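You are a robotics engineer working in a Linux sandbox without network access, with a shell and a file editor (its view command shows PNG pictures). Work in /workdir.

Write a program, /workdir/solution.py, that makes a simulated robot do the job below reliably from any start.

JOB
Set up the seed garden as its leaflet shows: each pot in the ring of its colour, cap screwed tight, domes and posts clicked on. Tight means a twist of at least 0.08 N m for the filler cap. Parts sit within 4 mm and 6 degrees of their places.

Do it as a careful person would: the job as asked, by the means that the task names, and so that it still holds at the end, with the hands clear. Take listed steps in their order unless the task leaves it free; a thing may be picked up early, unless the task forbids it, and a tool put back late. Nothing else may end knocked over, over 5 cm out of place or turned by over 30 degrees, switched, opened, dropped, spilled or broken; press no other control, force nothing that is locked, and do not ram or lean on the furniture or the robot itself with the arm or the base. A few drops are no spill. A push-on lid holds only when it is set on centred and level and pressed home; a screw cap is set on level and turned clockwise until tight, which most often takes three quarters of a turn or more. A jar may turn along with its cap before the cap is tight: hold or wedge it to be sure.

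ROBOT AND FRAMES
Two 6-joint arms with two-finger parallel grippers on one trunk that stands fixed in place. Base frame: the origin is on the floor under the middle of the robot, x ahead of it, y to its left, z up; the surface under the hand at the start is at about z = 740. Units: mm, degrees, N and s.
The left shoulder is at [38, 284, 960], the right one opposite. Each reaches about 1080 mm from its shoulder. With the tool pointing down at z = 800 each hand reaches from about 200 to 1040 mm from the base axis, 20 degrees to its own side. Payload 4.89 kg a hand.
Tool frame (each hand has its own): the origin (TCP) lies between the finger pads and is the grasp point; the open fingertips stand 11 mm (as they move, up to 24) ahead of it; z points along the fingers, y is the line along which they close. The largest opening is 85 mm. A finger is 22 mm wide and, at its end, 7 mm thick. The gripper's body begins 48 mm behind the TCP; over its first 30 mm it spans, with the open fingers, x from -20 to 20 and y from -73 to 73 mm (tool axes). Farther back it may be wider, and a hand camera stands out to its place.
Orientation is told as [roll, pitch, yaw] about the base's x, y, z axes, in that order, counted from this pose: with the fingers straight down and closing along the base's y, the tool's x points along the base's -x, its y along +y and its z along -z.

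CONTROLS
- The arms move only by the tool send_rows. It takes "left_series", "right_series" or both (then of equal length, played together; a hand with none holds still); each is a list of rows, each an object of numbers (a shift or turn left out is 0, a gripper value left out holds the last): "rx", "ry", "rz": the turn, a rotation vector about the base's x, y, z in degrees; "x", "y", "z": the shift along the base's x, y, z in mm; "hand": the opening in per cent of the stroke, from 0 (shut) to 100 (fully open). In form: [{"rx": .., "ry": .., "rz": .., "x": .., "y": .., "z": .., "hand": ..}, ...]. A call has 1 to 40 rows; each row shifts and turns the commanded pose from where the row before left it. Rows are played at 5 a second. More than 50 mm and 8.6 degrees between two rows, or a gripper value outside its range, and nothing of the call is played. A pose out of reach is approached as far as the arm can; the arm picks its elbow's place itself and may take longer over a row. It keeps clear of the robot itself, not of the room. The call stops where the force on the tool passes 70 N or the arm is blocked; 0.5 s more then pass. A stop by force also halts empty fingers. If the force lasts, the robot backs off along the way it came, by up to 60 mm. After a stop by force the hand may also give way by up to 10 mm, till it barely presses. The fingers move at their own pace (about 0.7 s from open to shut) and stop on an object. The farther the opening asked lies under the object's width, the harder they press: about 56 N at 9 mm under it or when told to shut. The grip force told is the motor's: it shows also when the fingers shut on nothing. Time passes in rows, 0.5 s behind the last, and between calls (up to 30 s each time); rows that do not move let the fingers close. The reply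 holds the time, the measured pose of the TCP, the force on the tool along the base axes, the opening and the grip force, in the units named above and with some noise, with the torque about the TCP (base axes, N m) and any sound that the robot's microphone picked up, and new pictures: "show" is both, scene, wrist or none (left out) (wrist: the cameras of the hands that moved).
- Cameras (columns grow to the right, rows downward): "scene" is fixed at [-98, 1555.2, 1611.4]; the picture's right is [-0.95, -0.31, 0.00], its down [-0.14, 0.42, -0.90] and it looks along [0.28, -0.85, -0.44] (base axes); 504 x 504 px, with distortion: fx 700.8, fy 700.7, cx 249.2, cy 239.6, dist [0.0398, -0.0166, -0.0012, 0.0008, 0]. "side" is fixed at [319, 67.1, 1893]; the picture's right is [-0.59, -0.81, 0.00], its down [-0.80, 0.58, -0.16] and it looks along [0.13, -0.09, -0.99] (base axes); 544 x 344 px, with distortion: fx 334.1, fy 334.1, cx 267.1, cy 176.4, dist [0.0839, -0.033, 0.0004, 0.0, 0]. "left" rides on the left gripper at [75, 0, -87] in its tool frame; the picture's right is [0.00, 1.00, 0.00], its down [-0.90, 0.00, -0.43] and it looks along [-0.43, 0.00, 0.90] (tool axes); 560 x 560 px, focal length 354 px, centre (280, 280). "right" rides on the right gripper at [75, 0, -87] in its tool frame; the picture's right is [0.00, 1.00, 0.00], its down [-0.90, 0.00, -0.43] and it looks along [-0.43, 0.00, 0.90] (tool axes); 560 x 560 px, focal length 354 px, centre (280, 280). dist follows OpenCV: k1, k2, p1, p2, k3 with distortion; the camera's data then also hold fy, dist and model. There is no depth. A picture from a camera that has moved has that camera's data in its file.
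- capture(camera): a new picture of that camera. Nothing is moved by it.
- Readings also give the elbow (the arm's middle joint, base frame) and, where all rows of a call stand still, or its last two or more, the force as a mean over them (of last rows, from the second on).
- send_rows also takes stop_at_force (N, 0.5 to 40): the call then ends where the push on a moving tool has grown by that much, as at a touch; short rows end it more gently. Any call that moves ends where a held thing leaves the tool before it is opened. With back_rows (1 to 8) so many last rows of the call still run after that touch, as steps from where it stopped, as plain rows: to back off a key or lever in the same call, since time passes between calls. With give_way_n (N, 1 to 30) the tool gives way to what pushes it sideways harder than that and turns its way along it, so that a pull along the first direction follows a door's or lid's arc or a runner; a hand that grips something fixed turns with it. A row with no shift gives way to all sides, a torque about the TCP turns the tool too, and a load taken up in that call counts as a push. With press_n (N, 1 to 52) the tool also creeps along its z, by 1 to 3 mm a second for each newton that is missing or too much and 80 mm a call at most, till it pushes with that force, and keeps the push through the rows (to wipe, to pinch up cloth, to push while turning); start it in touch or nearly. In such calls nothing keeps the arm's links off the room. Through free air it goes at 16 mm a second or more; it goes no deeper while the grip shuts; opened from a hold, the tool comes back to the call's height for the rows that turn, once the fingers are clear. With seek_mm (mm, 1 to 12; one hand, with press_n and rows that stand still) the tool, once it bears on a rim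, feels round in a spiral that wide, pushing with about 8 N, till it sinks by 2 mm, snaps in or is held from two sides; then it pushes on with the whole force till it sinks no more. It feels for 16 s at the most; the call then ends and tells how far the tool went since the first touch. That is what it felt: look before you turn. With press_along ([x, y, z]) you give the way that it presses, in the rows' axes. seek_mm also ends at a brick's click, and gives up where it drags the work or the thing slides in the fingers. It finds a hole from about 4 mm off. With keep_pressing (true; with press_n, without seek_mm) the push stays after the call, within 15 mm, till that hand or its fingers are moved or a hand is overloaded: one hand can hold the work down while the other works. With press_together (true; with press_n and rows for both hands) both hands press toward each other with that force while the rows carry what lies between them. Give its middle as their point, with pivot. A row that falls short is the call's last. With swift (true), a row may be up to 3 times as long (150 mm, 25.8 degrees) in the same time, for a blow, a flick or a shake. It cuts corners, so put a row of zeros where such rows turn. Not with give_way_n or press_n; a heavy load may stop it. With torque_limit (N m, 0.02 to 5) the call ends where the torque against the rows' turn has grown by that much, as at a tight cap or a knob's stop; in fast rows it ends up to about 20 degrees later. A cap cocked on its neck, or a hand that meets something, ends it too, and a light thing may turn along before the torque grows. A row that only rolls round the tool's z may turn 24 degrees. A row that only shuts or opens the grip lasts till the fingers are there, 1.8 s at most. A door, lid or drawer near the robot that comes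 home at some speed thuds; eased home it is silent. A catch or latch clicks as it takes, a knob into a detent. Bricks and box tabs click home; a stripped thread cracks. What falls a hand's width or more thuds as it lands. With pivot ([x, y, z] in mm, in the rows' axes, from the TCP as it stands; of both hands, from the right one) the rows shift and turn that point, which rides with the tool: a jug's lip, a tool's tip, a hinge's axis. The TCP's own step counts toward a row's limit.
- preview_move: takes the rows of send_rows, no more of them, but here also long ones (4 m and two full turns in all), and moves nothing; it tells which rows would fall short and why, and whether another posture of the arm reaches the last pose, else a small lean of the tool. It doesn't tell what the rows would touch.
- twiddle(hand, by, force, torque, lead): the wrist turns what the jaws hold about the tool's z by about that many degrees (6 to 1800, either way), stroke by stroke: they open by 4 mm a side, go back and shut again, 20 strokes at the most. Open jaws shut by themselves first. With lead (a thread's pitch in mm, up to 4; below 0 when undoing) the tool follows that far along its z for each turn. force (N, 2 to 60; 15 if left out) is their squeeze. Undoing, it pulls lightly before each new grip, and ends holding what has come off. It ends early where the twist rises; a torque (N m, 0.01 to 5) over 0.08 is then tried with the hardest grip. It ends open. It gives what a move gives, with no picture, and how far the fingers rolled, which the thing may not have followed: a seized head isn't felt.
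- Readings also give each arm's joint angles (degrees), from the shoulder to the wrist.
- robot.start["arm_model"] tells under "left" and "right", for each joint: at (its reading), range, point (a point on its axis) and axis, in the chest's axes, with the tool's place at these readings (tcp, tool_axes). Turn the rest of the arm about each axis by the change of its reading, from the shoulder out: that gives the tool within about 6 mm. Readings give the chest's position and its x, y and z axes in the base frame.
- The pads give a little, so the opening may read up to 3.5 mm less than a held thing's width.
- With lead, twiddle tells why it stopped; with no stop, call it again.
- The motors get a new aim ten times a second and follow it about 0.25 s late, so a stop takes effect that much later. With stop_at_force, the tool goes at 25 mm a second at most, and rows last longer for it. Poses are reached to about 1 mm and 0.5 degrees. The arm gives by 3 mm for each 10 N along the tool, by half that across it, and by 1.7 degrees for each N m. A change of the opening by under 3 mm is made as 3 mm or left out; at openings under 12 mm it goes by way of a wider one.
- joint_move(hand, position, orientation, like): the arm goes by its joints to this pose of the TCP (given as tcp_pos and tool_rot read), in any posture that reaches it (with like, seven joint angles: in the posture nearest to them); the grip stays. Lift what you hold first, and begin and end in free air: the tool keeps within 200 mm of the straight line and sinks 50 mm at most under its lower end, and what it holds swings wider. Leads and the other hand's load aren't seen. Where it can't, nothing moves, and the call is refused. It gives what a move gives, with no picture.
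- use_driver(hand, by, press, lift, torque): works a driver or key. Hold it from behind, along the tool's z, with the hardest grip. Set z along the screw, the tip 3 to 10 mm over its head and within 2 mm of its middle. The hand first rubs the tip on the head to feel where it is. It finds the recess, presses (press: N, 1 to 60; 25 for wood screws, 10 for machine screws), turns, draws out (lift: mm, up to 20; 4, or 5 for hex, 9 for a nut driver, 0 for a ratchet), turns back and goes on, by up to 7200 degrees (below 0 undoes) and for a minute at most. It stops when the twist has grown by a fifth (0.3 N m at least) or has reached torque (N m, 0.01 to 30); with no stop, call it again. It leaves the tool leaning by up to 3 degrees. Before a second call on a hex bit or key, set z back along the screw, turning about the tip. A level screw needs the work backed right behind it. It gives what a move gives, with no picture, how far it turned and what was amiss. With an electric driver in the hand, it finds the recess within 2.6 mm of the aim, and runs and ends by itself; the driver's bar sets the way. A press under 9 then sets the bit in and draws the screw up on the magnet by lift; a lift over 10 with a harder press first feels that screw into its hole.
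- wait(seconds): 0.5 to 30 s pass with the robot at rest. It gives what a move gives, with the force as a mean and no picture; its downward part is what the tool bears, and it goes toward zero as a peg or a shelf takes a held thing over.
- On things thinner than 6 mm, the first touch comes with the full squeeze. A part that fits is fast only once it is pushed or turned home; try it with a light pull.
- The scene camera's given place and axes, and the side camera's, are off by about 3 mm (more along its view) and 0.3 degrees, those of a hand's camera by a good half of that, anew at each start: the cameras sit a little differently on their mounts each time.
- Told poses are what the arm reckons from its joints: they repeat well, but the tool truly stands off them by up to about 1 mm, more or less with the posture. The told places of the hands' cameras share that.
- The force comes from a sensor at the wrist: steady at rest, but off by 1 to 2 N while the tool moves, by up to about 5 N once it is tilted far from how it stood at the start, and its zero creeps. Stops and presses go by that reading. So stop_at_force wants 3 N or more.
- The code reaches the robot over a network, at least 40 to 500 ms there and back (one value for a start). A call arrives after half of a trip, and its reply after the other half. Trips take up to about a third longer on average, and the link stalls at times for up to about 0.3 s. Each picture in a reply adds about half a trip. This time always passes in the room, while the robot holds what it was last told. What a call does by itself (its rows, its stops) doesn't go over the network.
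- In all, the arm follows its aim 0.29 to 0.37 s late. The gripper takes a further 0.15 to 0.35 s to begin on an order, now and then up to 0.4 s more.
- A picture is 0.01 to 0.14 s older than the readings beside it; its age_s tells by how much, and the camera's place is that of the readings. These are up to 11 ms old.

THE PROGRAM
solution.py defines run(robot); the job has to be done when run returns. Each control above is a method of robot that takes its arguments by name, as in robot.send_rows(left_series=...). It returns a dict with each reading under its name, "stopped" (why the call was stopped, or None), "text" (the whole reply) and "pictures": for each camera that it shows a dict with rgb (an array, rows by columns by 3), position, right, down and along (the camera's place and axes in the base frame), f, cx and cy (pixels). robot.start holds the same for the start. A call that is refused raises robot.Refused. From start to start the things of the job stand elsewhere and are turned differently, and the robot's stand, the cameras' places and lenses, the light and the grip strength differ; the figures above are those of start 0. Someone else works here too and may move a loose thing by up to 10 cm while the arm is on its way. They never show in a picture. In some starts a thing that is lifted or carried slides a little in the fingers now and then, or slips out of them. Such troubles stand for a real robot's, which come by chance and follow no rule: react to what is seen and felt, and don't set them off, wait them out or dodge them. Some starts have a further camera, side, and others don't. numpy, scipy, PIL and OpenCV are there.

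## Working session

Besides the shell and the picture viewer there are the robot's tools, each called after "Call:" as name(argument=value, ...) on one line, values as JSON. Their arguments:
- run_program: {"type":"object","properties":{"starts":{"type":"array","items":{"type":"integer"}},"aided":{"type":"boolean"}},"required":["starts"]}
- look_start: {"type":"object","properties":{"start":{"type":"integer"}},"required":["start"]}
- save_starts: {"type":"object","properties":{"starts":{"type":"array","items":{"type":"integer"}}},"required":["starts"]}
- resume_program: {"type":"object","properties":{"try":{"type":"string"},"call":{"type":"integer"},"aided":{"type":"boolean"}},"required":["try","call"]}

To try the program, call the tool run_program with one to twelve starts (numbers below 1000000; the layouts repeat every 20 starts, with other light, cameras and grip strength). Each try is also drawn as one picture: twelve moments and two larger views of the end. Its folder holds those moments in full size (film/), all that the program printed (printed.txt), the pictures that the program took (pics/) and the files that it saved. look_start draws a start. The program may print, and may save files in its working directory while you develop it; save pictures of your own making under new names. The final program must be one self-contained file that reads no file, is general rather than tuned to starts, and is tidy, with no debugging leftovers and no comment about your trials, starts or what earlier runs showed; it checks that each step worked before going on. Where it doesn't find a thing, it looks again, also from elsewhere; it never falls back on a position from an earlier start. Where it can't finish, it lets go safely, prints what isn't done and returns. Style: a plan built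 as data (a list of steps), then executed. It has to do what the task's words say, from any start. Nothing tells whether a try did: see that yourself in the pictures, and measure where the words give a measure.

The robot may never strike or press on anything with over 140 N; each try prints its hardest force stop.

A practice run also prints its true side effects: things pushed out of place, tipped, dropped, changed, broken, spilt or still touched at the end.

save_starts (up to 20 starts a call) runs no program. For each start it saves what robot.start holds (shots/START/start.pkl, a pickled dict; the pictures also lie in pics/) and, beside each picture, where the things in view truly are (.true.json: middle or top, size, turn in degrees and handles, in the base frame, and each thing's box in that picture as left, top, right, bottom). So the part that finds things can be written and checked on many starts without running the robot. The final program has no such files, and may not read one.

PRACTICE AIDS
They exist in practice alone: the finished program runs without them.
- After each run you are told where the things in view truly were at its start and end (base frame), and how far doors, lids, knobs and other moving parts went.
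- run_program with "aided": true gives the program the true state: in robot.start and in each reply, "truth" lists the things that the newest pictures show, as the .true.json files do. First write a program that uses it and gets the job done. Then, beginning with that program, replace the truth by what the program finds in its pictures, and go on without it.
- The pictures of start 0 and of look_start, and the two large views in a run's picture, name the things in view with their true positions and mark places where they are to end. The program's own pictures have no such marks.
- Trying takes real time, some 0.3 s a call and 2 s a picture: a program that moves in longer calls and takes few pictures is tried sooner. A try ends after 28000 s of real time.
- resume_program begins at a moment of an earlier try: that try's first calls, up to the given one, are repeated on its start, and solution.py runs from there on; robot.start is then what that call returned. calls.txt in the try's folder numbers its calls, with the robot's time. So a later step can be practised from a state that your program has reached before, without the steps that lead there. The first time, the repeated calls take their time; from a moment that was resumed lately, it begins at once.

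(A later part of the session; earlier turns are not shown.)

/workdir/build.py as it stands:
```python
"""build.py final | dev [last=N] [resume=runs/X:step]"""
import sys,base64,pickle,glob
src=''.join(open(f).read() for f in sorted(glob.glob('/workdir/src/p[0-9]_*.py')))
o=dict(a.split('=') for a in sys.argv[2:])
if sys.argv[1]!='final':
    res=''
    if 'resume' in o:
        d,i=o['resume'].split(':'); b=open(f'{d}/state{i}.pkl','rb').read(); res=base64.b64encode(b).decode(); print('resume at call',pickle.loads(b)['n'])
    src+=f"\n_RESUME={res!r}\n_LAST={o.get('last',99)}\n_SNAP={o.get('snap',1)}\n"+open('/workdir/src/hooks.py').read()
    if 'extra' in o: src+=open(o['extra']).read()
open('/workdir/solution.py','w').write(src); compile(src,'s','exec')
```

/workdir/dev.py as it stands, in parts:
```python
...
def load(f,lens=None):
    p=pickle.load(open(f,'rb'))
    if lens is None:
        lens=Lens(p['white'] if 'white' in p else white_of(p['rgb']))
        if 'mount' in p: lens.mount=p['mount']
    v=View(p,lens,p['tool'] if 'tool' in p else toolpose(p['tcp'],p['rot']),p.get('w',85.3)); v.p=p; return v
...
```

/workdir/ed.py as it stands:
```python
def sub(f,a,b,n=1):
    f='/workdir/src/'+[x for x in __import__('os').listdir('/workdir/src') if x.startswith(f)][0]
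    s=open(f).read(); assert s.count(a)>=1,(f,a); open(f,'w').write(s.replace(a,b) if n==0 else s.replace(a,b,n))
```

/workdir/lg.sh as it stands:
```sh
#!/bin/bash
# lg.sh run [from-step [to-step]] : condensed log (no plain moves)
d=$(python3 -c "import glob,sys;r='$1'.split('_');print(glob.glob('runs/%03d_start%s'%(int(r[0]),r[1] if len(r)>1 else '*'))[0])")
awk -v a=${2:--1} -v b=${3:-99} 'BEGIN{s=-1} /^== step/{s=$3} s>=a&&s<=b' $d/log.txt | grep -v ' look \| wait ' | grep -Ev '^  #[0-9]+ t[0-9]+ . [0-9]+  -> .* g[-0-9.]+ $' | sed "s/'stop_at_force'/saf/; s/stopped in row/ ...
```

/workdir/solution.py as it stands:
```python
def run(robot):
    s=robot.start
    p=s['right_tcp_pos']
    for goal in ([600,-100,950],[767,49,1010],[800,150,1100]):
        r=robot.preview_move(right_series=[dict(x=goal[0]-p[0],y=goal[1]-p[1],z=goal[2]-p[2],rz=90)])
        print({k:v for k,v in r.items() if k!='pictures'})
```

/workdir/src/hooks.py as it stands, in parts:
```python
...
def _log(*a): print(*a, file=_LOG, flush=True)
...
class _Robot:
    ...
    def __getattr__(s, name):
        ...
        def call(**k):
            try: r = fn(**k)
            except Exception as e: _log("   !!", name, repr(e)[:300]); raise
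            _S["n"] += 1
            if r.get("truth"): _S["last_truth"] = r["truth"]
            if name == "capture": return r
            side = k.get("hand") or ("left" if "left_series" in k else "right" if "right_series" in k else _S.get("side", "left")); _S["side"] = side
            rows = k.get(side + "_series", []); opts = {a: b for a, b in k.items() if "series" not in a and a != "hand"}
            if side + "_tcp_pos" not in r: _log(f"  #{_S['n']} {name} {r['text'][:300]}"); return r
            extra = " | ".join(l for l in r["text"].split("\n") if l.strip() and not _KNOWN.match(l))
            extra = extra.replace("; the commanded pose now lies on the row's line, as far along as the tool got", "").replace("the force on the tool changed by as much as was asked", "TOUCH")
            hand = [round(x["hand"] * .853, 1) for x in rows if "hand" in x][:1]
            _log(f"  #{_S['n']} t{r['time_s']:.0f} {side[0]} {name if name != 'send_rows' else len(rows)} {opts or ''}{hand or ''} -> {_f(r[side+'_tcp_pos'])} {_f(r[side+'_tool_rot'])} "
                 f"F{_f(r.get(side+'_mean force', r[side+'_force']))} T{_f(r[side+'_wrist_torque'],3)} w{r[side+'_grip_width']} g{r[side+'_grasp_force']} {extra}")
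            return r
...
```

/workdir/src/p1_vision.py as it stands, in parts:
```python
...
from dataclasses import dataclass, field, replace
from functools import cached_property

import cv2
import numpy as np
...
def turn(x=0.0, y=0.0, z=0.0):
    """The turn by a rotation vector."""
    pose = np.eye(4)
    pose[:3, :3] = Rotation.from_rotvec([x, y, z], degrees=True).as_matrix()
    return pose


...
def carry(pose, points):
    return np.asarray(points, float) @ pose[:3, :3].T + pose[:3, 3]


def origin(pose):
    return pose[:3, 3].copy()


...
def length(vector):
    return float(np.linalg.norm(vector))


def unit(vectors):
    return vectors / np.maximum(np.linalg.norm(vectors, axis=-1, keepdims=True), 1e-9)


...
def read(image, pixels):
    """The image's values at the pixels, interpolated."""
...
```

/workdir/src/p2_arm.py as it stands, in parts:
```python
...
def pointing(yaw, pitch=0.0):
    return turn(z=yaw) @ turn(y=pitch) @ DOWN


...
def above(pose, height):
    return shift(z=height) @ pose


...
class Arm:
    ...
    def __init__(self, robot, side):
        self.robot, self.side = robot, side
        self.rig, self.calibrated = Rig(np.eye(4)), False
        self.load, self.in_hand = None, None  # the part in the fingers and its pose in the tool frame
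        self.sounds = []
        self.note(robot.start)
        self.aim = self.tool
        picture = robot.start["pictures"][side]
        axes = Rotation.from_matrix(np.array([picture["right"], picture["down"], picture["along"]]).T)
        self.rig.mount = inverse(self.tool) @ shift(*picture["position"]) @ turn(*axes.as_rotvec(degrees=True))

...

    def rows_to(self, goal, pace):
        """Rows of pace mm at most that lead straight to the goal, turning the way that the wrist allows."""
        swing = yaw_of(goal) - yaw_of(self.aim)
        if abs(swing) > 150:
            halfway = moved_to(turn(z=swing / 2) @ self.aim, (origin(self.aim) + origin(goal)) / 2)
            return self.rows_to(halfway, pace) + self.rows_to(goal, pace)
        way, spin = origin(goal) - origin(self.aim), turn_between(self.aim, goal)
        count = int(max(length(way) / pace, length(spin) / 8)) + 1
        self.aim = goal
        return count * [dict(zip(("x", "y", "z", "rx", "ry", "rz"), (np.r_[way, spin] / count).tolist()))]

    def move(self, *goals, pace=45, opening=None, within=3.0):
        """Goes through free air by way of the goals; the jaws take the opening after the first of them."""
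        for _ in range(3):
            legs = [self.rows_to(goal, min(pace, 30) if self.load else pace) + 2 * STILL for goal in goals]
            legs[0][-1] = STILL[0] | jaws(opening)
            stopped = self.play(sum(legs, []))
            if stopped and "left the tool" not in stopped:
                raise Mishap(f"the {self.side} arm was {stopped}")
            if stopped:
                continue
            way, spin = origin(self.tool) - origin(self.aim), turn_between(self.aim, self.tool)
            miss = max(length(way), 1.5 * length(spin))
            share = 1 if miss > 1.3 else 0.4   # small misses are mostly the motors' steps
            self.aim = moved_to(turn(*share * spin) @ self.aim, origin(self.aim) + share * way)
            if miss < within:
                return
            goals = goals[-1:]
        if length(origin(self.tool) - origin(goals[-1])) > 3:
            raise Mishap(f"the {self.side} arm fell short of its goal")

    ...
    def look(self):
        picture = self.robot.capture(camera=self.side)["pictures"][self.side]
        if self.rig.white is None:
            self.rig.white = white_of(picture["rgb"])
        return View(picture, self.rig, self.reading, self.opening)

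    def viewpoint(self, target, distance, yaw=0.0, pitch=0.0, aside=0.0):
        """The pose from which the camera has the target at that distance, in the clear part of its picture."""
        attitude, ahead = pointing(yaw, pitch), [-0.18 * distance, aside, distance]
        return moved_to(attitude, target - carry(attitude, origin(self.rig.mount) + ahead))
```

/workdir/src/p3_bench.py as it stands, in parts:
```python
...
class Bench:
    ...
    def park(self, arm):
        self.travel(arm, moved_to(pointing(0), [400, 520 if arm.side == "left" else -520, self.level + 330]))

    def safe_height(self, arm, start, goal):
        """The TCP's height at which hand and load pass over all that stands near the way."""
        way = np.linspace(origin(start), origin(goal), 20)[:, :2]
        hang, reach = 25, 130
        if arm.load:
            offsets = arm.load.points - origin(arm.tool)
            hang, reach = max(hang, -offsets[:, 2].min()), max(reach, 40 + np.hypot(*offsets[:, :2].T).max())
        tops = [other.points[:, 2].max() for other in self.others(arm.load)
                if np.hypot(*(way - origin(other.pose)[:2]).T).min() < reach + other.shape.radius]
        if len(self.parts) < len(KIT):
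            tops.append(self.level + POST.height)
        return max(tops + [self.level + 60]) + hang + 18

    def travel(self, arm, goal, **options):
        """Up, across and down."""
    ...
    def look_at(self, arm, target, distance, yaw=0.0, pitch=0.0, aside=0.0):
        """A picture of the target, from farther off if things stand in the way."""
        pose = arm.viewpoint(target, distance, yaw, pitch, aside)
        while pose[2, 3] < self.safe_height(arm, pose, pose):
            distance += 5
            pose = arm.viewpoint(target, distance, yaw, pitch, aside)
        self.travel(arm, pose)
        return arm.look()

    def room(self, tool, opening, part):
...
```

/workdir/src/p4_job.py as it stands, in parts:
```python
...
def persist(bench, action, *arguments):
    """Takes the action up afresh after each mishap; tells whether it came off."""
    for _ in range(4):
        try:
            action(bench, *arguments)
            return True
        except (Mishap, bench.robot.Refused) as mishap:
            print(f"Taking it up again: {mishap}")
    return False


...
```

```bash
cd /workdir && python3 - <<'E'
from ed import sub
sub('p2','''    def move(self, *goals, pace=45''','''    def reaches(self, goal):
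        aim = self.aim
        rows, self.aim = self.rows_to(goal, 200, 45), aim
        return "fall short" not in self.robot.preview_move(**{f"{self.side}_series": rows})["text"]

    def move(self, *goals, pace=45''')
sub('p2','''    def rows_to(self, goal, pace):
        """Rows of pace mm at most that lead straight to the goal, turning the way that the wrist allows."""''','''    def rows_to(self, goal, pace, arc=8):
        """Rows of at most pace mm and arc degrees straight to the goal, turning the way that the wrist allows."""''')
sub('p2','''self.rows_to(halfway, pace) + self.rows_to(goal, pace)''','''self.rows_to(halfway, pace, arc) + self.rows_to(goal, pace, arc)''')
sub('p2','''length(spin) / 8)) + 1''','''length(spin) / arc)) + 1''')
sub('p2','''        self.robot, self.side = robot, side
''','''        self.robot, self.side = robot, side
        self.outward = 1 if side == "left" else -1
''')
sub('p2','''    def viewpoint(self, target, distance, yaw=0.0, pitch=0.0, aside=0.0):
        """The pose from which the camera has the target at that distance, in the clear part of its picture."""
        attitude, ahead = pointing(yaw, pitch), [-0.18 * distance, aside, distance]
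''','''    def viewpoint(self, target, distance, yaw, pitch, aside, lean):
        """The pose from which the camera has the target at that distance, in the clear part of its picture.

        The hand leans back toward its shoulder by lean."""
        axis = unit(np.cross(target - [40, 285 * self.outward, 0], [0, 0, 1]))
        attitude, ahead = turn(*lean * axis) @ pointing(yaw, pitch), [-0.18 * distance, aside, distance]
''')
sub('p3','''[400, 520 if arm.side == "left" else -520, self.level + 330]''','''[400, 520 * arm.outward, self.level + 330]''')
sub('p3','''        """A picture of the target, from farther off if things stand in the way."""
        pose = arm.viewpoint(target, distance, yaw, pitch, aside)
        while pose[2, 3] < self.safe_height(arm, pose, pose):
            distance += 5
            pose = arm.viewpoint(target, distance, yaw, pitch, aside)
        self.travel(arm, pose)
        return arm.look()
''','''        """A picture of the target: from farther off if things are in the way, at a slant if the arm is too short."""
        for lean in range(0, 41, 5):
            poses = (arm.viewpoint(target, farther, yaw, pitch, aside, lean) for farther in count(distance, 5))
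            pose = next(pose for pose in poses if pose[2, 3] >= self.safe_height(arm, pose, pose))
            if arm.reaches(above(pose, 15)):
                self.travel(arm, pose)
                break
        return arm.look()
''')
sub('p3','''            offsets = arm.load.points - origin(arm.tool)
''','''            offsets = np.concatenate([carry(pose @ arm.in_hand, arm.load.shape.points) - origin(pose)
                                      for pose in (start, goal)])
''')
sub('p1','''from functools import cached_property
''','''from functools import cached_property
from itertools import count
''')
sub('p2','''        count = int(max(length(way) / pace, length(spin) / arc)) + 1
        self.aim = goal
        return count * [dict(zip(("x", "y", "z", "rx", "ry", "rz"), (np.r_[way, spin] / count).tolist()))]''','''        steps = int(max(length(way) / pace, length(spin) / arc)) + 1
        self.aim = goal
        return steps * [dict(zip(("x", "y", "z", "rx", "ry", "rz"), (np.r_[way, spin] / steps).tolist()))]''')
sub('p4','''    for _ in range(4):
        try:''','''    for _ in range(6):
        try:''')
s=open('src/hooks.py').read()
s=s.replace('''            if name == "capture": return r
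''','''            if name == "capture": return r
            if name == "preview_move":
                if "short" in r["text"]: _log("     preview", r["text"][:110])
                return r
''')
open('src/hooks.py','w').write(s)
E
grep -n "lean\b" src/hooks.py | head; python3 build.py dev
```

```text
8:def lean(T): return float(np.degrees(np.arccos(np.clip(T[2, 2], -1, 1))))
9:def _p(T): return f"{_f(origin(T))} h{heading(T):.1f} l{lean(T):.1f}"
```

Call:
run_program(starts=[12,10,11,13,14,15,16,17], aided=true)

```text
start 12: the program ran to its end; ended at 1114 s after 569 calls; force stops 0; side effects: none; picture: runs/025_start12/film.png
truly, at the start (base frame, mm): garden tank middle [726.0, 69.0, 787.0], turned -92.0 degrees; level float middle [788.0, 295.0, 790.0], turned -92.0 degrees; grow deck middle [676.0, 415.0, 765.0], turned -2.0 degrees; green net pot middle [697.0, -165.0, 780.0], turned -92.0 degrees; seed sponge middle [543.0, -231.0, 783.0], turned -92.0 degrees; purple net pot middle [545.0, -161.0, 780.0], turned -92.0 degrees; seed sponge middle [619.0, -233.0, 783.0], turned -92.0 degrees; yellow net pot middle [773.0, -168.0, 780.0], turned -92.0 degrees; seed sponge middle [695.0, -235.0, 783.0], turned -92.0 degrees; orange net pot middle [621.0, -163.0, 780.0], turned -92.0 degrees; seed sponge middle [771.0, -238.0, 783.0], turned -92.0 degrees; lamp bar middle [576.0, 73.0, 757.0], turned -92.0 degrees; filler cap middle [568.0, 302.0, 758.0], turned -92.0 degrees; sprouting dome middle [541.0, -301.0, 765.0], turned -92.0 degrees; sprouting dome middle [617.0, -303.0, 765.0], turned -92.0 degrees; sprouting dome middle [693.0, -305.0, 765.0], turned -92.0 degrees
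truly, at the end (base frame, mm): garden tank middle [721.0, 69.0, 787.0], turned -91.0 degrees; level float middle [756.0, 135.0, 812.0], turned -136.0 degrees; grow deck middle [723.0, 69.0, 833.0], turned -91.0 degrees; green net pot middle [705.0, 169.0, 817.0], turned -68.0 degrees; seed sponge middle [705.0, 103.0, 823.0], turned -91.0 degrees; purple net pot middle [704.0, 103.0, 817.0], turned 178.0 degrees; seed sponge middle [705.0, 168.0, 823.0], turned -100.0 degrees; yellow net pot middle [704.0, 37.0, 817.0], turned -112.0 degrees; seed sponge middle [701.0, -29.0, 823.0], turned -93.0 degrees; orange net pot middle [702.0, -29.0, 817.0], turned -91.0 degrees; seed sponge middle [705.0, 37.0, 823.0], turned -87.0 degrees; lamp bar middle [701.0, 70.0, 927.0], turned -91.0 degrees; filler cap middle [756.0, 3.0, 837.0], turned 138.0 degrees; sprouting dome middle [702.0, -29.0, 857.0], turned -92.0 degrees; sprouting dome middle [704.0, 103.0, 857.0], turned -77.0 degrees; sprouting dome middle [705.0, 169.0, 857.0], turned -124.0 degrees
Taking it up again: the yellow pot slipped out of the fingers
Taking it up again: the lamp bar has been moved
Taking it up again: the lamp bar has been moved
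The seed garden is set up.

start 10: the program ran to its end; ended at 405 s after 196 calls; force stops 0; side effects: none; picture: runs/025_start10/film.png
truly, at the start (base frame, mm): garden tank middle [490.0, 93.0, 787.0], turned -89.0 degrees; level float middle [540.0, 322.0, 790.0], turned -89.0 degrees; grow deck middle [422.0, 436.0, 765.0], turned 1.0 degrees; green net pot middle [473.0, -143.0, 780.0], turned -89.0 degrees; seed sponge middle [322.0, -216.0, 783.0], turned -89.0 degrees; purple net pot middle [321.0, -146.0, 780.0], turned -89.0 degrees; seed sponge middle [398.0, -214.0, 783.0], turned -89.0 degrees; yellow net pot middle [549.0, -141.0, 780.0], turned -89.0 degrees; seed sponge middle [474.0, -213.0, 783.0], turned -89.0 degrees; orange net pot middle [397.0, -144.0, 780.0], turned -89.0 degrees; seed sponge middle [550.0, -211.0, 783.0], turned -89.0 degrees; lamp bar middle [340.0, 89.0, 757.0], turned -89.0 degrees; filler cap middle [320.0, 317.0, 758.0], turned -89.0 degrees; sprouting dome middle [324.0, -286.0, 765.0], turned -89.0 degrees; sprouting dome middle [400.0, -284.0, 765.0], turned -89.0 degrees; sprouting dome middle [476.0, -283.0, 765.0], turned -89.0 degrees
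truly, at the end (base frame, mm): garden tank middle [496.0, 91.0, 787.0], turned -87.0 degrees; level float middle [523.0, 158.0, 813.0], turned -135.0 degrees; grow deck middle [489.0, 92.0, 837.0], turned -87.0 degrees; green net pot middle [473.0, -143.0, 780.0], turned -89.0 degrees; seed sponge middle [322.0, -216.0, 783.0], turned -89.0 degrees; purple net pot middle [321.0, -146.0, 780.0], turned -89.0 degrees; seed sponge middle [398.0, -214.0, 783.0], turned -89.0 degrees; yellow net pot middle [549.0, -141.0, 780.0], turned -89.0 degrees; seed sponge middle [474.0, -213.0, 783.0], turned -89.0 degrees; orange net pot middle [397.0, -144.0, 780.0], turned -89.0 degrees; seed sponge middle [550.0, -211.0, 783.0], turned -89.0 degrees; lamp bar middle [340.0, 90.0, 757.0], turned -89.0 degrees; filler cap middle [527.0, 28.0, 839.0], turned 50.0 degrees; sprouting dome middle [324.0, -286.0, 765.0], turned -89.0 degrees; sprouting dome middle [400.0, -284.0, 765.0], turned -89.0 degrees; sprouting dome middle [476.0, -283.0, 765.0], turned -89.0 degrees
Taking it up again: the orange pot has been moved
Taking it up again: the orange pot has been moved
Taking it up again: the orange pot has been moved
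Taking it up again: the orange pot has been moved
Taking it up again: the orange pot has been moved
Taking it up again: the orange pot has been moved
Not done: orange pot, yellow pot, purple pot, green pot, sponge 1, sponge 2, sponge 3, sponge 4, dome 1, dome 2, dome 3, dome 4, post 1, post 2, lamp bar

start 11: the program ran to its end; ended at 321 s after 143 calls; force stops 1, the hardest at 84 N; side effects: none; picture: runs/025_start11/film.png
truly, at the start (base frame, mm): garden tank middle [504.0, 79.0, 787.0], turned -90.0 degrees; level float middle [559.0, 307.0, 790.0], turned -90.0 degrees; grow deck middle [444.0, 424.0, 765.0], turned 0.0 degrees; green net pot middle [482.0, -156.0, 780.0], turned -90.0 degrees; seed sponge middle [329.0, -226.0, 783.0], turned -90.0 degrees; purple net pot middle [330.0, -156.0, 780.0], turned -90.0 degrees; seed sponge middle [405.0, -226.0, 783.0], turned -90.0 degrees; yellow net pot middle [558.0, -156.0, 780.0], turned -90.0 degrees; seed sponge middle [481.0, -226.0, 783.0], turned -90.0 degrees; orange net pot middle [406.0, -156.0, 780.0], turned -90.0 degrees; seed sponge middle [557.0, -226.0, 783.0], turned -90.0 degrees; lamp bar middle [354.0, 79.0, 757.0], turned -90.0 degrees; filler cap middle [339.0, 307.0, 758.0], turned -90.0 degrees; sprouting dome middle [329.0, -296.0, 765.0], turned -90.0 degrees; sprouting dome middle [405.0, -296.0, 765.0], turned -90.0 degrees; sprouting dome middle [481.0, -296.0, 765.0], turned -90.0 degrees
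truly, at the end (base frame, mm): garden tank middle [504.0, 79.0, 787.0], turned -90.0 degrees; level float middle [538.0, 145.0, 812.0], turned -45.0 degrees; grow deck middle [504.0, 78.0, 833.0], turned -90.0 degrees; green net pot middle [482.0, -156.0, 780.0], turned -90.0 degrees; seed sponge middle [329.0, -226.0, 783.0], turned -90.0 degrees; purple net pot middle [330.0, -156.0, 780.0], turned -90.0 degrees; seed sponge middle [405.0, -226.0, 783.0], turned -90.0 degrees; yellow net pot middle [558.0, -156.0, 780.0], turned -90.0 degrees; seed sponge middle [481.0, -226.0, 783.0], turned -90.0 degrees; orange net pot middle [406.0, -156.0, 780.0], turned -90.0 degrees; seed sponge middle [557.0, -226.0, 783.0], turned -90.0 degrees; lamp bar middle [354.0, 79.0, 757.0], turned -90.0 degrees; filler cap middle [400.0, 270.0, 758.0], turned -88.0 degrees; sprouting dome middle [329.0, -296.0, 765.0], turned -90.0 degrees; sprouting dome middle [405.0, -296.0, 765.0], turned -90.0 degrees; sprouting dome middle [481.0, -296.0, 765.0], turned -90.0 degrees
Taking it up again: the fingers did not close on the cap
Taking it up again: the cap has been moved
Taking it up again: the left arm was stopped in row 6 (left hand): the force on the tool passed its limit at 84 N (the readings are from after the stop); the commanded pose is now the measured one
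Taking it up again: the post 2 is nowhere to be seen
Taking it up again: the post 2 is nowhere to be seen
Taking it up again: the post 2 is nowhere to be seen
Not done: cap, orange pot, yellow pot, purple pot, green pot, sponge 1, sponge 2, sponge 3, sponge 4, dome 1, dome 2, dome 3, dome 4, post 1, post 2, lamp bar

start 13: the program ran to its end; ended at 1095 s after 525 calls; force stops 0; side effects: none; picture: runs/025_start13/film.png
truly, at the start (base frame, mm): garden tank middle [516.0, 2.0, 787.0], turned -89.0 degrees; level float middle [569.0, 231.0, 790.0], turned -89.0 degrees; grow deck middle [452.0, 347.0, 765.0], turned 1.0 degrees; green net pot middle [497.0, -233.0, 780.0], turned -89.0 degrees; seed sponge middle [346.0, -305.0, 783.0], turned -89.0 degrees; purple net pot middle [345.0, -235.0, 780.0], turned -89.0 degrees; seed sponge middle [422.0, -304.0, 783.0], turned -89.0 degrees; yellow net pot middle [573.0, -232.0, 780.0], turned -89.0 degrees; seed sponge middle [498.0, -303.0, 783.0], turned -89.0 degrees; orange net pot middle [421.0, -234.0, 780.0], turned -89.0 degrees; seed sponge middle [574.0, -302.0, 783.0], turned -89.0 degrees; lamp bar middle [366.0, 1.0, 757.0], turned -89.0 degrees; filler cap middle [349.0, 228.0, 758.0], turned -89.0 degrees; sprouting dome middle [346.0, -375.0, 765.0], turned -89.0 degrees; sprouting dome middle [422.0, -374.0, 765.0], turned -89.0 degrees; sprouting dome middle [498.0, -373.0, 765.0], turned -89.0 degrees
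truly, at the end (base frame, mm): garden tank middle [516.0, 1.0, 787.0], turned -89.0 degrees; level float middle [549.0, 67.0, 812.0], turned -45.0 degrees; grow deck middle [516.0, 1.0, 833.0], turned -90.0 degrees; green net pot middle [497.0, 101.0, 817.0], turned -73.0 degrees; seed sponge middle [497.0, 101.0, 823.0], turned -90.0 degrees; purple net pot middle [497.0, 33.0, 817.0], turned -163.0 degrees; seed sponge middle [497.0, -97.0, 823.0], turned -89.0 degrees; yellow net pot middle [498.0, -32.0, 817.0], turned 47.0 degrees; seed sponge middle [497.0, -31.0, 823.0], turned -88.0 degrees; orange net pot middle [498.0, -98.0, 817.0], turned -74.0 degrees; seed sponge middle [496.0, 34.0, 823.0], turned -88.0 degrees; lamp bar middle [496.0, 1.0, 927.0], turned -89.0 degrees; filler cap middle [551.0, -65.0, 837.0], turned 57.0 degrees; sprouting dome middle [498.0, -98.0, 857.0], turned -59.0 degrees; sprouting dome middle [498.0, -32.0, 857.0], turned -104.0 degrees; sprouting dome middle [497.0, 101.0, 857.0], turned -89.0 degrees
The seed garden is set up.

start 14: the program ran to its end; ended at 1237 s after 599 calls; force stops 0; side effects: none; picture: runs/025_start14/film.png
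truly, at the start (base frame, mm): garden tank middle [533.0, 29.0, 787.0], turned -89.0 degrees; level float middle [585.0, 257.0, 790.0], turned -89.0 degrees; grow deck middle [469.0, 373.0, 765.0], turned 1.0 degrees; green net pot middle [513.0, -207.0, 780.0], turned -89.0 degrees; seed sponge middle [362.0, -278.0, 783.0], turned -89.0 degrees; purple net pot middle [361.0, -208.0, 780.0], turned -89.0 degrees; seed sponge middle [438.0, -277.0, 783.0], turned -89.0 degrees; yellow net pot middle [589.0, -206.0, 780.0], turned -89.0 degrees; seed sponge middle [514.0, -277.0, 783.0], turned -89.0 degrees; orange net pot middle [437.0, -207.0, 780.0], turned -89.0 degrees; seed sponge middle [590.0, -276.0, 783.0], turned -89.0 degrees; lamp bar middle [383.0, 27.0, 757.0], turned -89.0 degrees; filler cap middle [365.0, 255.0, 758.0], turned -89.0 degrees; sprouting dome middle [363.0, -348.0, 765.0], turned -89.0 degrees; sprouting dome middle [439.0, -347.0, 765.0], turned -89.0 degrees; sprouting dome middle [515.0, -347.0, 765.0], turned -89.0 degrees
truly, at the end (base frame, mm): garden tank middle [536.0, 29.0, 787.0], turned -91.0 degrees; level float middle [571.0, 95.0, 812.0], turned -141.0 degrees; grow deck middle [534.0, 29.0, 833.0], turned -91.0 degrees; green net pot middle [517.0, 130.0, 817.0], turned -107.0 degrees; seed sponge middle [517.0, 130.0, 823.0], turned -90.0 degrees; purple net pot middle [516.0, 62.0, 817.0], turned -106.0 degrees; seed sponge middle [513.0, -69.0, 823.0], turned -91.0 degrees; yellow net pot middle [515.0, -4.0, 817.0], turned 74.0 degrees; seed sponge middle [516.0, 63.0, 823.0], turned -80.0 degrees; orange net pot middle [513.0, -69.0, 817.0], turned -91.0 degrees; seed sponge middle [514.0, -4.0, 823.0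], turned -89.0 degrees; lamp bar middle [430.0, -7.0, 757.0], turned -92.0 degrees; filler cap middle [567.0, -38.0, 837.0], turned 50.0 degrees; sprouting dome middle [515.0, -4.0, 857.0], turned -88.0 degrees; sprouting dome middle [517.0, 130.0, 857.0], turned -110.0 degrees; sprouting dome middle [513.0, -69.0, 857.0], turned -46.0 degrees
Taking it up again: the fingers did not close on the sponge 2
Taking it up again: the fingers did not close on the sponge 4
Taking it up again: the lamp bar has been moved
Taking it up again: the lamp bar was hemmed in
Taking it up again: the lamp bar was hemmed in
Taking it up again: the lamp bar was hemmed in
Taking it up again: the lamp bar was hemmed in
Taking it up again: the lamp bar was hemmed in
Not done: lamp bar

start 15: the program ran to its end; ended at 1150 s after 571 calls; force stops 0; side effects: none; picture: runs/025_start15/film.png
truly, at the start (base frame, mm): garden tank middle [511.0, 42.0, 787.0], turned -86.0 degrees; level float middle [549.0, 274.0, 790.0], turned -86.0 degrees; grow deck middle [426.0, 382.0, 765.0], turned 4.0 degrees; green net pot middle [506.0, -194.0, 780.0], turned -86.0 degrees; seed sponge middle [360.0, -275.0, 783.0], turned -86.0 degrees; purple net pot middle [355.0, -205.0, 780.0], turned -86.0 degrees; seed sponge middle [436.0, -269.0, 783.0], turned -86.0 degrees; yellow net pot middle [582.0, -188.0, 780.0], turned -86.0 degrees; seed sponge middle [511.0, -264.0, 783.0], turned -86.0 degrees; orange net pot middle [431.0, -199.0, 780.0], turned -86.0 degrees; seed sponge middle [587.0, -258.0, 783.0], turned -86.0 degrees; lamp bar middle [361.0, 31.0, 757.0], turned -86.0 degrees; filler cap middle [330.0, 257.0, 758.0], turned -86.0 degrees; sprouting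 dome middle [365.0, -345.0, 765.0], turned -86.0 degrees; sprouting dome middle [441.0, -339.0, 765.0], turned -86.0 degrees; sprouting dome middle [517.0, -333.0, 765.0], turned -86.0 degrees
truly, at the end (base frame, mm): garden tank middle [516.0, 44.0, 787.0], turned -85.0 degrees; level float middle [545.0, 113.0, 812.0], turned -134.0 degrees; grow deck middle [515.0, 45.0, 833.0], turned -85.0 degrees; green net pot middle [489.0, 142.0, 817.0], turned -111.0 degrees; seed sponge middle [489.0, 142.0, 823.0], turned -79.0 degrees; purple net pot middle [493.0, 77.0, 817.0], turned -97.0 degrees; seed sponge middle [500.0, -53.0, 823.0], turned -78.0 degrees; yellow net pot middle [497.0, 11.0, 817.0], turned -90.0 degrees; seed sponge middle [496.0, 12.0, 823.0], turned -76.0 degrees; orange net pot middle [499.0, -52.0, 817.0], turned -63.0 degrees; seed sponge middle [492.0, 78.0, 823.0], turned -81.0 degrees; lamp bar middle [497.0, 42.0, 927.0], turned -85.0 degrees; filler cap middle [554.0, -18.0, 837.0], turned 62.0 degrees; sprouting dome middle [504.0, -56.0, 856.0], turned -23.0 degrees; sprouting dome middle [489.0, 142.0, 857.0], turned -96.0 degrees; sprouting dome middle [493.0, 77.0, 857.0], turned -21.0 degrees
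Taking it up again: the dome 1 does not sit in its place
Taking it up again: the dome 2 does not sit in its place
The seed garden is set up.

start 16: the program ran to its end; ended at 472 s after 259 calls; force stops 0; side effects: none; picture: runs/025_start16/film.png
truly, at the start (base frame, mm): garden tank middle [471.0, 50.0, 787.0], turned -91.0 degrees; level float middle [531.0, 276.0, 790.0], turned -91.0 degrees; grow deck middle [419.0, 396.0, 765.0], turned -1.0 degrees; green net pot middle [444.0, -185.0, 780.0], turned -91.0 degrees; seed sponge middle [290.0, -251.0, 783.0], turned -91.0 degrees; purple net pot middle [292.0, -181.0, 780.0], turned -91.0 degrees; seed sponge middle [366.0, -253.0, 783.0], turned -91.0 degrees; yellow net pot middle [519.0, -187.0, 780.0], turned -91.0 degrees; seed sponge middle [442.0, -255.0, 783.0], turned -91.0 degrees; orange net pot middle [368.0, -183.0, 780.0], turned -91.0 degrees; seed sponge middle [518.0, -257.0, 783.0], turned -91.0 degrees; lamp bar middle [321.0, 53.0, 757.0], turned -91.0 degrees; filler cap middle [311.0, 281.0, 758.0], turned -91.0 degrees; sprouting dome middle [288.0, -321.0, 765.0], turned -91.0 degrees; sprouting dome middle [364.0, -323.0, 765.0], turned -91.0 degrees; sprouting dome middle [440.0, -325.0, 765.0], turned -91.0 degrees
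truly, at the end (base frame, mm): garden tank middle [474.0, 47.0, 787.0], turned -91.0 degrees; level float middle [508.0, 112.0, 812.0], turned -125.0 degrees; grow deck middle [472.0, 48.0, 837.0], turned -91.0 degrees; green net pot middle [443.0, -185.0, 780.0], turned -91.0 degrees; seed sponge middle [290.0, -251.0, 783.0], turned -91.0 degrees; purple net pot middle [291.0, -181.0, 780.0], turned -91.0 degrees; seed sponge middle [365.0, -253.0, 783.0], turned -91.0 degrees; yellow net pot middle [519.0, -186.0, 780.0], turned -91.0 degrees; seed sponge middle [441.0, -255.0, 783.0], turned -91.0 degrees; orange net pot middle [367.0, -183.0, 780.0], turned -91.0 degrees; seed sponge middle [517.0, -256.0, 783.0], turned -91.0 degrees; lamp bar middle [321.0, 53.0, 757.0], turned -91.0 degrees; filler cap middle [504.0, -19.0, 839.0], turned 141.0 degrees; sprouting dome middle [288.0, -321.0, 765.0], turned -91.0 degrees; sprouting dome middle [364.0, -323.0, 765.0], turned -91.0 degrees; sprouting dome middle [440.0, -325.0, 765.0], turned -91.0 degrees
Taking it up again: the cap does not sit in its place
Taking it up again: the cap is nowhere to be seen
Taking it up again: the cap is nowhere to be seen
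Taking it up again: the cap is nowhere to be seen
Taking it up again: the cap is nowhere to be seen
Taking it up again: the cap is nowhere to be seen
Not done: cap, orange pot, yellow pot, purple pot, green pot, sponge 1, sponge 2, sponge 3, sponge 4, dome 1, dome 2, dome 3, dome 4, post 1, post 2, lamp bar

start 17: the program ran to its end; ended at 708 s after 382 calls; force stops 0; side effects: none; picture: runs/025_start17/film.png
truly, at the start (base frame, mm): garden tank middle [488.0, 20.0, 787.0], turned -92.0 degrees; level float middle [550.0, 246.0, 790.0], turned -92.0 degrees; grow deck middle [438.0, 366.0, 765.0], turned -2.0 degrees; green net pot middle [460.0, -215.0, 780.0], turned -92.0 degrees; seed sponge middle [306.0, -280.0, 783.0], turned -92.0 degrees; purple net pot middle [308.0, -211.0, 780.0], turned -92.0 degrees; seed sponge middle [382.0, -283.0, 783.0], turned -92.0 degrees; yellow net pot middle [536.0, -217.0, 780.0], turned -92.0 degrees; seed sponge middle [458.0, -285.0, 783.0], turned -92.0 degrees; orange net pot middle [384.0, -213.0, 780.0], turned -92.0 degrees; seed sponge middle [534.0, -287.0, 783.0], turned -92.0 degrees; lamp bar middle [338.0, 24.0, 757.0], turned -92.0 degrees; filler cap middle [330.0, 252.0, 758.0], turned -92.0 degrees; sprouting dome middle [304.0, -350.0, 765.0], turned -92.0 degrees; sprouting dome middle [380.0, -353.0, 765.0], turned -92.0 degrees; sprouting dome middle [456.0, -355.0, 765.0], turned -92.0 degrees
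truly, at the end (base frame, mm): garden tank middle [488.0, 20.0, 787.0], turned -92.0 degrees; level float middle [524.0, 84.0, 812.0], turned -138.0 degrees; grow deck middle [489.0, 19.0, 833.0], turned -92.0 degrees; green net pot middle [472.0, 119.0, 817.0], turned -79.0 degrees; seed sponge middle [472.0, 119.0, 823.0], turned -90.0 degrees; purple net pot middle [470.0, 53.0, 817.0], turned -169.0 degrees; seed sponge middle [466.0, -79.0, 823.0], turned -95.0 degrees; yellow net pot middle [468.0, -13.0, 817.0], turned -169.0 degrees; seed sponge middle [469.0, -12.0, 823.0], turned -94.0 degrees; orange net pot middle [465.0, -79.0, 817.0], turned -93.0 degrees; seed sponge middle [470.0, 54.0, 823.0], turned -94.0 degrees; lamp bar middle [338.0, 24.0, 757.0], turned -92.0 degrees; filler cap middle [520.0, -48.0, 837.0], turned 133.0 degrees; sprouting dome middle [304.0, -350.0, 765.0], turned -92.0 degrees; sprouting dome middle [380.0, -353.0, 765.0], turned -92.0 degrees; sprouting dome middle [456.0, -355.0, 765.0], turned -92.0 degrees
Taking it up again: the right hand met something on its way down
Taking it up again: the right hand met something on its way down
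Taking it up again: the right hand met something on its way down
Taking it up again: the right hand met something on its way down
Taking it up again: the right hand met something on its way down
Taking it up again: the right hand met something on its way down
Not done: dome 1, dome 2, dome 3, dome 4, post 1, post 2, lamp bar
```

```bash
cd /workdir; W=230 ./lg.sh 25_10 | sed -n '/step 1 /,/step 2 /p' | cut -c1-240; echo ------; W=230 ./lg.sh 25_16 | sed -n '/step 1 /,/step 2 /p' | cut -c1-240
```

```text
== step 1 deck -> tank  (call 53, real 211s)
  #54 t116 l 13 [32.0] -> [421.4 467.4 907.8] [0.2 0.3 1.0] F[0.5 -0.2 -0.2] T[0.020 0.060 0.010] w31.6 g0.2 
     follow deck [55] 1.00 [422.1 436.8 751.0] h1.3 l0.0 d[-0.3 0.1 0.0]  TRUE[-0 -1 -1] tilt0
  #57 t122 l 18 {saf: 6} -> [421.8 468.1 824.9] [0.1 0.0 1.1] F[-0.3 -0.8 0.3] T[0.110 -0.070 0.000] w31.6 g0.0 
     follow deck [55, 58] 0.99 [422.3 436.8 751.0] h1.3 l0.0 d[0.2 0.0 0.0]  TRUE[-0 -1 -1] tilt0
  #59 t126 l 11 {saf: 6} -> [421.6 468.0 789.1] [0.1 0.0 1.1] F[-0.3 -0.1 0.2] T[0.030 -0.020 0.000] w31.6 g0.1 
  #60 t128 l 3 [0.0] -> [421.6 468.1 789.1] [0.1 0.0 1.2] F[-0.5 -0.6 0.7] T[0.050 0.010 0.010] w12.1 g43.8 
     follow tank [63] 0.83 [490.0 92.9 751.0] h-88.8 l0.0 d[0.3 -0.3 0.0]  TRUE[0 0 -2] tilt0
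     load deck [63] 0.91 [512.3 4.2 1004.0] h1.2 l0.3 d[-0.0 1.4 0.0] in hand [-0.1 -30.0 38.1] [0.2 -0.1 0.0] TRUE[-0 -0 -0] tilt0
     load deck [65] 0.92 [490.0 92.6 875.6] h-88.6 l0.3 d[0.0 0.1 -0.1] in hand [-0.1 -30.0 38.0] [0.2 -0.3 -0.0] TRUE[-0 -1 -0] tilt0
  #69 t148 l 25 {saf: 5} -> [520.7 92.7 857.3] [0.1 0.1 -88.9] F[-0.7 -0.9 -0.2] T[0.070 -0.140 -0.020] w12.1 g43.7 row 25: TOUCH
  #70 t150 l 3 [22.0] -> [520.7 92.7 857.3] [0.1 0.1 -88.9] F[-0.5 -0.8 0.2] T[0.120 -0.050 0.010] w22.4 g0.1 
     sits deck [75, 72] 1.00 [490.8 92.1 819.1] h-88.9 l0.0 d[0.8 -0.8 -0.1]  TRUE[0 -0 -1] tilt0
     sits deck [75] 1.00 [490.7 92.1 819.2] h-88.9 l0.0 d[0.8 -0.8 0.0]  TRUE[0 -0 -1] tilt0
== step 2 cap -> deck  (call 76, real 272s)
------
== step 1 deck -> tank  (call 73, real 277s)
  #74 t168 l 13 [32.0] -> [419.3 426.7 908.3] [0.1 -0.1 -1.6] F[0.2 0.0 -0.3] T[0.090 0.000 0.030] w31.5 g0.0 
     follow deck [75] 0.99 [418.8 396.0 750.8] h-1.3 l0.0 d[-0.1 0.2 0.0]  TRUE[0 -0 -0] tilt0
  #77 t175 l 18 {saf: 6} -> [419.4 426.9 822.7] [0.1 -0.1 -1.1] F[0.2 0.0 0.0] T[0.020 0.030 0.030] w31.5 g0.1 
     follow deck [75, 78] 1.00 [418.8 396.0 750.8] h-1.3 l0.0 d[-0.0 -0.0 0.0]  TRUE[0 0 -0] tilt0
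  #79 t179 l 11 {saf: 6} -> [419.4 427.0 786.6] [0.1 -0.1 -1.1] F[0.0 -0.3 -0.1] T[0.070 0.010 0.030] w31.5 g0.0 
  #80 t181 l 3 [0.0] -> [419.2 426.9 786.6] [0.0 0.0 -1.2] F[-0.2 -0.6 0.7] T[0.060 -0.240 -0.010] w11.9 g43.3 
     follow tank [83] 0.81 [470.8 49.7 750.8] h-91.4 l0.0 d[0.1 -0.1 0.0]  TRUE[0 0 -1] tilt0
     load deck [83] 0.47 [491.0 -40.6 998.8] h-1.2 l0.1 d[0.3 0.9 -0.1] in hand [0.0 -30.0 35.7] [-0.0 -0.0 0.0] TRUE[0 -0 1] tilt0
     load deck [85] 0.90 [471.5 50.1 876.0] h-91.0 l0.4 d[-0.0 0.0 -0.1] in hand [0.0 -29.9 35.6] [0.2 -0.1 0.0] TRUE[-1 0 -0] tilt0
  #87 t200 l 25 {saf: 5} -> [501.2 49.0 854.5] [0.0 -0.1 -91.5] F[-0.6 -0.1 0.5] T[0.030 0.010 0.060] w11.9 g43.6 row 25: TOUCH
  #88 t202 l 3 [22.0] -> [501.1 49.0 854.5] [0.0 -0.1 -91.5] F[-0.4 0.0 0.2] T[-0.010 -0.060 0.020] w22.4 g0.0 
     sits deck [93, 90] 0.97 [471.0 49.5 818.8] h-91.6 l0.0 d[0.2 -0.2 -0.2]  TRUE[-0 -0 -0] tilt0
     sits deck [93] 1.00 [470.7 49.4 819.0] h-91.5 l0.0 d[-0.1 -0.3 0.0]  TRUE[0 -0 -1] tilt0
== step 2 cap -> deck  (call 94, real 339s)
```

```bash
cd /workdir && W=230 ./lg.sh 25_10 | sed -n '/step 2 /,$p' | cut -c1-230 | head -60
```

```text
== step 2 cap -> deck  (call 76, real 272s)
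  #77 t161 l 14 [54.0] -> [321.9 315.7 949.4] [-0.2 -0.2 0.2] F[-0.2 -0.4 -0.1] T[0.060 -0.010 -0.010] w54.4 g0.0 
     follow cap [78] 0.91 [319.5 317.5 751.0] h-0.0 l0.0 d[-2.0 0.9 0.0]  TRUE[0 -0 -1] tilt0
  #80 t170 l 30 {saf: 6} -> [319.7 317.0 806.9] [-0.2 -0.2 0.2] F[-0.2 -0.6 0.6] T[0.080 0.000 -0.010] w54.4 g0.1 
     follow cap [78, 81] 0.92 [319.6 317.3 751.0] h-0.0 l0.0 d[0.1 -0.2 0.0]  TRUE[0 -0 -1] tilt0
  #82 t173 l 10 {saf: 6} -> [319.9 317.2 776.1] [-0.2 -0.2 0.2] F[0.4 -1.3 0.0] T[0.180 0.060 -0.010] w54.4 g0.1 
  #83 t175 l 3 [22.0] -> [319.9 317.1 776.1] [0.3 0.0 0.2] F[0.1 -0.7 0.4] T[0.060 0.030 0.000] w34.0 g44.0 
     follow deck [86] 1.00 [490.6 92.0 819.2] h-88.8 l0.0 d[-0.1 -0.1 0.0]  TRUE[0 0 -1] tilt0
     load cap [86] 0.93 [556.6 -1.0 908.8] h-43.7 l0.4 d[-0.5 0.1 0.6] in hand [-0.2 0.1 25.6] [0.3 -0.5 0.0] TRUE[-1 -0 -1] tilt0
  #88 t184 l 3 {saf: 6} -> [525.7 27.0 888.6] [0.2 0.1 -43.7] F[-0.5 -0.9 0.4] T[0.120 -0.050 0.000] w34.0 g44.0 
     load cap [89] 0.89 [526.0 26.9 862.8] h-43.7 l0.5 d[-0.2 0.0 0.2] in hand [-0.3 0.1 25.8] [0.3 -0.7 0.0] TRUE[0 -0 -1] tilt0
  #91 t189 l 13 {saf: 5} -> [526.2 26.5 859.9] [0.1 0.6 -44.2] F[-0.8 -0.4 0.5] T[0.070 -0.180 0.020] w34.0 g43.4 row 11: TOUCH
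  #95 t195 l 9 {'press_n': 8, 'press_along': [0, 0, -1], 'torque_limit': 0.085} -> [526.2 26.5 859.5] [0.3 0.5 -79.6] F[-1.4 0.1 7.8] T[0.070 -0.010 0.030] w34.0 g43.5 
  #96 t197 l 3 [44.0] -> [526.1 26.6 859.6] [0.3 0.5 -79.7] F[-0.2 -0.5 0.8] T[0.050 -0.040 0.020] w44.0 g0.0 
  #100 t207 l 7 {saf: 6} -> [526.6 26.4 860.1] [0.5 0.4 82.1] F[-0.5 -0.4 0.6] T[0.060 -0.040 0.010] w44.0 g0.1 
  #101 t209 l 3 [22.0] -> [526.6 26.5 860.0] [0.2 0.9 82.1] F[-0.2 -0.5 0.4] T[0.100 0.020 0.000] w33.2 g43.0 
  #102 t218 l 40 {'press_n': 8, 'press_along': [0, 0, -1], 'torque_limit': 0.085} -> [526.6 26.2 858.5] [0.3 0.8 -77.7] F[-2.8 1.6 9.2] T[0.120 0.100 0.020] w33.2 g42.8 
  #103 t220 l 3 [44.0] -> [526.6 26.1 858.6] [0.3 0.8 -77.7] F[0.0 -0.6 0.8] T[0.080 0.010 -0.010] w43.5 g0.1 
  #107 t230 l 6 {saf: 6} -> [526.9 26.8 858.6] [0.2 0.9 81.9] F[-0.3 -0.2 1.0] T[0.040 -0.010 0.010] w43.5 g0.2 
  #108 t231 l 3 [22.0] -> [526.8 26.8 858.8] [0.1 0.9 81.9] F[-0.3 -0.3 1.1] T[0.050 -0.030 0.000] w33.7 g44.3 
  #109 t240 l 40 {'press_n': 8, 'press_along': [0, 0, -1], 'torque_limit': 0.085} -> [527.0 25.6 857.1] [0.2 0.7 -77.9] F[-0.8 -1.8 6.5] T[0.090 0.070 0.010] w33.7 g43.3 
  #110 t242 l 3 [44.0] -> [527.0 25.7 857.1] [0.2 0.7 -77.9] F[-0.3 -0.3 0.5] T[0.040 -0.030 -0.010] w43.5 g0.0 
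  #115 t253 l 6 {saf: 6} -> [526.2 28.2 857.1] [0.1 1.1 82.3] F[-0.3 -0.7 0.1] T[0.090 -0.020 0.010] w43.5 g0.1 
  #116 t255 l 3 [22.0] -> [526.2 28.2 857.3] [0.1 1.1 81.8] F[-0.1 -0.9 0.4] T[0.110 -0.040 0.010] w33.7 g44.0 
  #117 t264 l 40 {'press_n': 8, 'press_along': [0, 0, -1], 'torque_limit': 0.085} -> [527.1 25.1 855.6] [0.1 0.9 -77.9] F[-2.7 1.4 9.4] T[0.060 0.010 0.030] w33.7 g44.6 
  #118 t267 l 3 [44.0] -> [527.1 25.1 855.7] [0.1 0.9 -78.0] F[-0.6 -0.2 0.1] T[0.040 -0.070 -0.020] w44.4 g0.0 
  #123 t278 l 6 {saf: 6} -> [526.3 28.6 855.9] [-0.1 1.1 81.9] F[0.2 -0.6 0.6] T[0.080 0.020 -0.010] w44.0 g0.1 
  #124 t279 l 3 [22.0] -> [526.3 28.6 856.0] [-0.2 1.1 81.9] F[0.1 -0.6 0.8] T[0.080 0.000 0.000] w33.2 g43.7 
  #125 t281 l 40 {'press_n': 8, 'press_along': [0, 0, -1], 'torque_limit': 0.085} -> [526.4 28.6 855.9] [-0.2 1.1 76.5] F[0.4 -0.5 0.9] T[0.060 0.050 -0.050] w33.2 g44.0 row 3: the torque grew by the amount asked; the commanded po
  #142 t300 l 3 [44.0] -> [527.1 28.3 856.1] [0.0 0.9 70.8] F[0.0 -1.6 0.6] T[0.060 0.010 0.000] w44.0 g0.1 
     follow deck [147] 0.41 [488.5 92.7 819.2] h-86.9 l0.0 d[-2.1 0.7 0.0]  TRUE[1 -1 3] tilt3
     sits cap [147, 144] 0.70 [527.1 27.8 831.0] h-88.8 l0.0 d[1.1 1.1 0.0]  TRUE[-0 0 0] tilt3
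     sits cap [147] 0.90 [527.1 27.9 831.0] h-88.8 l0.0 d[1.1 1.2 0.0]  TRUE[-0 0 0] tilt3
== step 3 orange pot -> deck  (call 148, real 557s)
     fit deck [164] 0.90 [489.7 92.5 821.2] h-87.1 l0.0 d[-0.9 0.6 2.0] 
     rig [152, 155, 158, 161, 164] 0.80 [490.2 91.9 823.2] h-87.3 l0.0 d[0.5 -0.7 1.9] mount [-0.89 1.26 -1.46][-0.05 -0.00 0.16] skew [0.03 -0.40 0.00] TRUE[-1 0 -1] tilt3
  #165 t331 r 10 [61.4] -> [396.5 -144.4 941.4] [-0.3 0.0 -30.0] F[-0.4 -0.2 0.4] T[0.050 -0.060 -0.010] w61.2 g0.1 
     follow orange pot [166] 0.76 [396.3 -143.3 751.0] h0.0 l0.0 d[-0.1 1.3 0.0]  TRUE[1 -1 -1] tilt0
  #168 t339 r 19 {saf: 6} -> [396.9 -143.4 856.7] [-0.3 0.0 -30.1] F[-0.7 -0.3 0.3] T[0.080 -0.100 0.020] w61.2 g0.0 
     follow orange pot [166, 169] 0.48 [394.9 -142.9 751.0] h0.0 l0.0 d[-1.4 0.5 0.0]  TRUE[2 -1 -1] tilt0
     search orange pot #169 z751 0.7s 0.78 [395 -143 750]; 0.15 [443 -189 751]
  MISHAP the orange pot has been moved
== step 3 orange pot -> deck  (call 169, real 592s)
  #170 t342 r 9 [61.4] -> [395.4 -143.7 941.4] [-0.4 0.2 -0.1] F[-0.6 0.1 0.0] T[0.020 -0.050 -0.020] w61.2 g0.0 
     follow orange pot [171] 0.80 [395.9 -144.3 751.0] h0.0 l0.0 d[0.7 -0.9 0.0]  TRUE[1 0 -1] tilt0
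     check_neighbours dome 1 [171] 0.60 [324.5 -283.4 751.0] h0.0 l0.0 d[-0.4 0.7 0.0]  TRUE[-1 -3 -2] tilt0
     check_neighbours dome 3 [171] 0.64 [399.3 -282.2 751.0] h-0.0 l0.0 d[-0.4 0.2 0.0]  TRUE[1 -2 -2] tilt0
  #173 t351 r 19 {saf: 6} -> [396.2 -144.6 857.2] [0.2 0.2 30.0] F[-0.1 0.0 1.2] T[0.010 -0.010 0.000] w61.2 g0.1 
     follow orange pot [171, 174] 0.50 [395.9 -144.7 751.0] h0.0 l0.0 d[-0.0 -0.4 0.0]  TRUE[1 1 -1] tilt0
     search orange pot #174 z751 0.6s 0.78 [395 -146 749]; 0.10 [443 -209 751]
  MISHAP the orange pot has been moved
== step 3 orange pot -> deck  (call 174, real 605s)
  #175 t355 r 13 [61.4] -> [395.7 -145.9 942.0] [0.2 0.3 -29.7] F[-0.4 -0.3 0.2] T[0.040 -0.060 0.000] w61.2 g0.1 
     follow orange pot [176] 0.76 [396.3 -143.5 751.0] h-0.0 l0.0 d[1.0 2.4 0.0]  TRUE[1 -0 -1] tilt0
  #178 t363 r 19 {saf: 6} -> [396.5 -143.6 857.4] [-0.2 0.6 -30.2] F[-0.3 -0.2 0.9] T[0.080 -0.040 0.010] w61.2 g0.0 
     follow orange pot [176, 179] 0.46 [394.6 -142.9 751.0] h-0.0 l0.0 d[-1.7 0.6 0.0]  TRUE[2 -1 -1] tilt0
     search orange pot #179 z751 0.7s 0.76 [395 -143 750]; 0.00 [469 -142 751]
  MISHAP the orange pot has been moved
== step 3 orange pot -> deck  (call 179, real 617s)
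  #180 t367 r 9 [61.4] -> [394.9 -143.4 942.5] [-0.4 0.5 -0.1] F[-0.2 -0.4 0.1] T[0.030 0.010 0.000] w61.2 g0.2 
```

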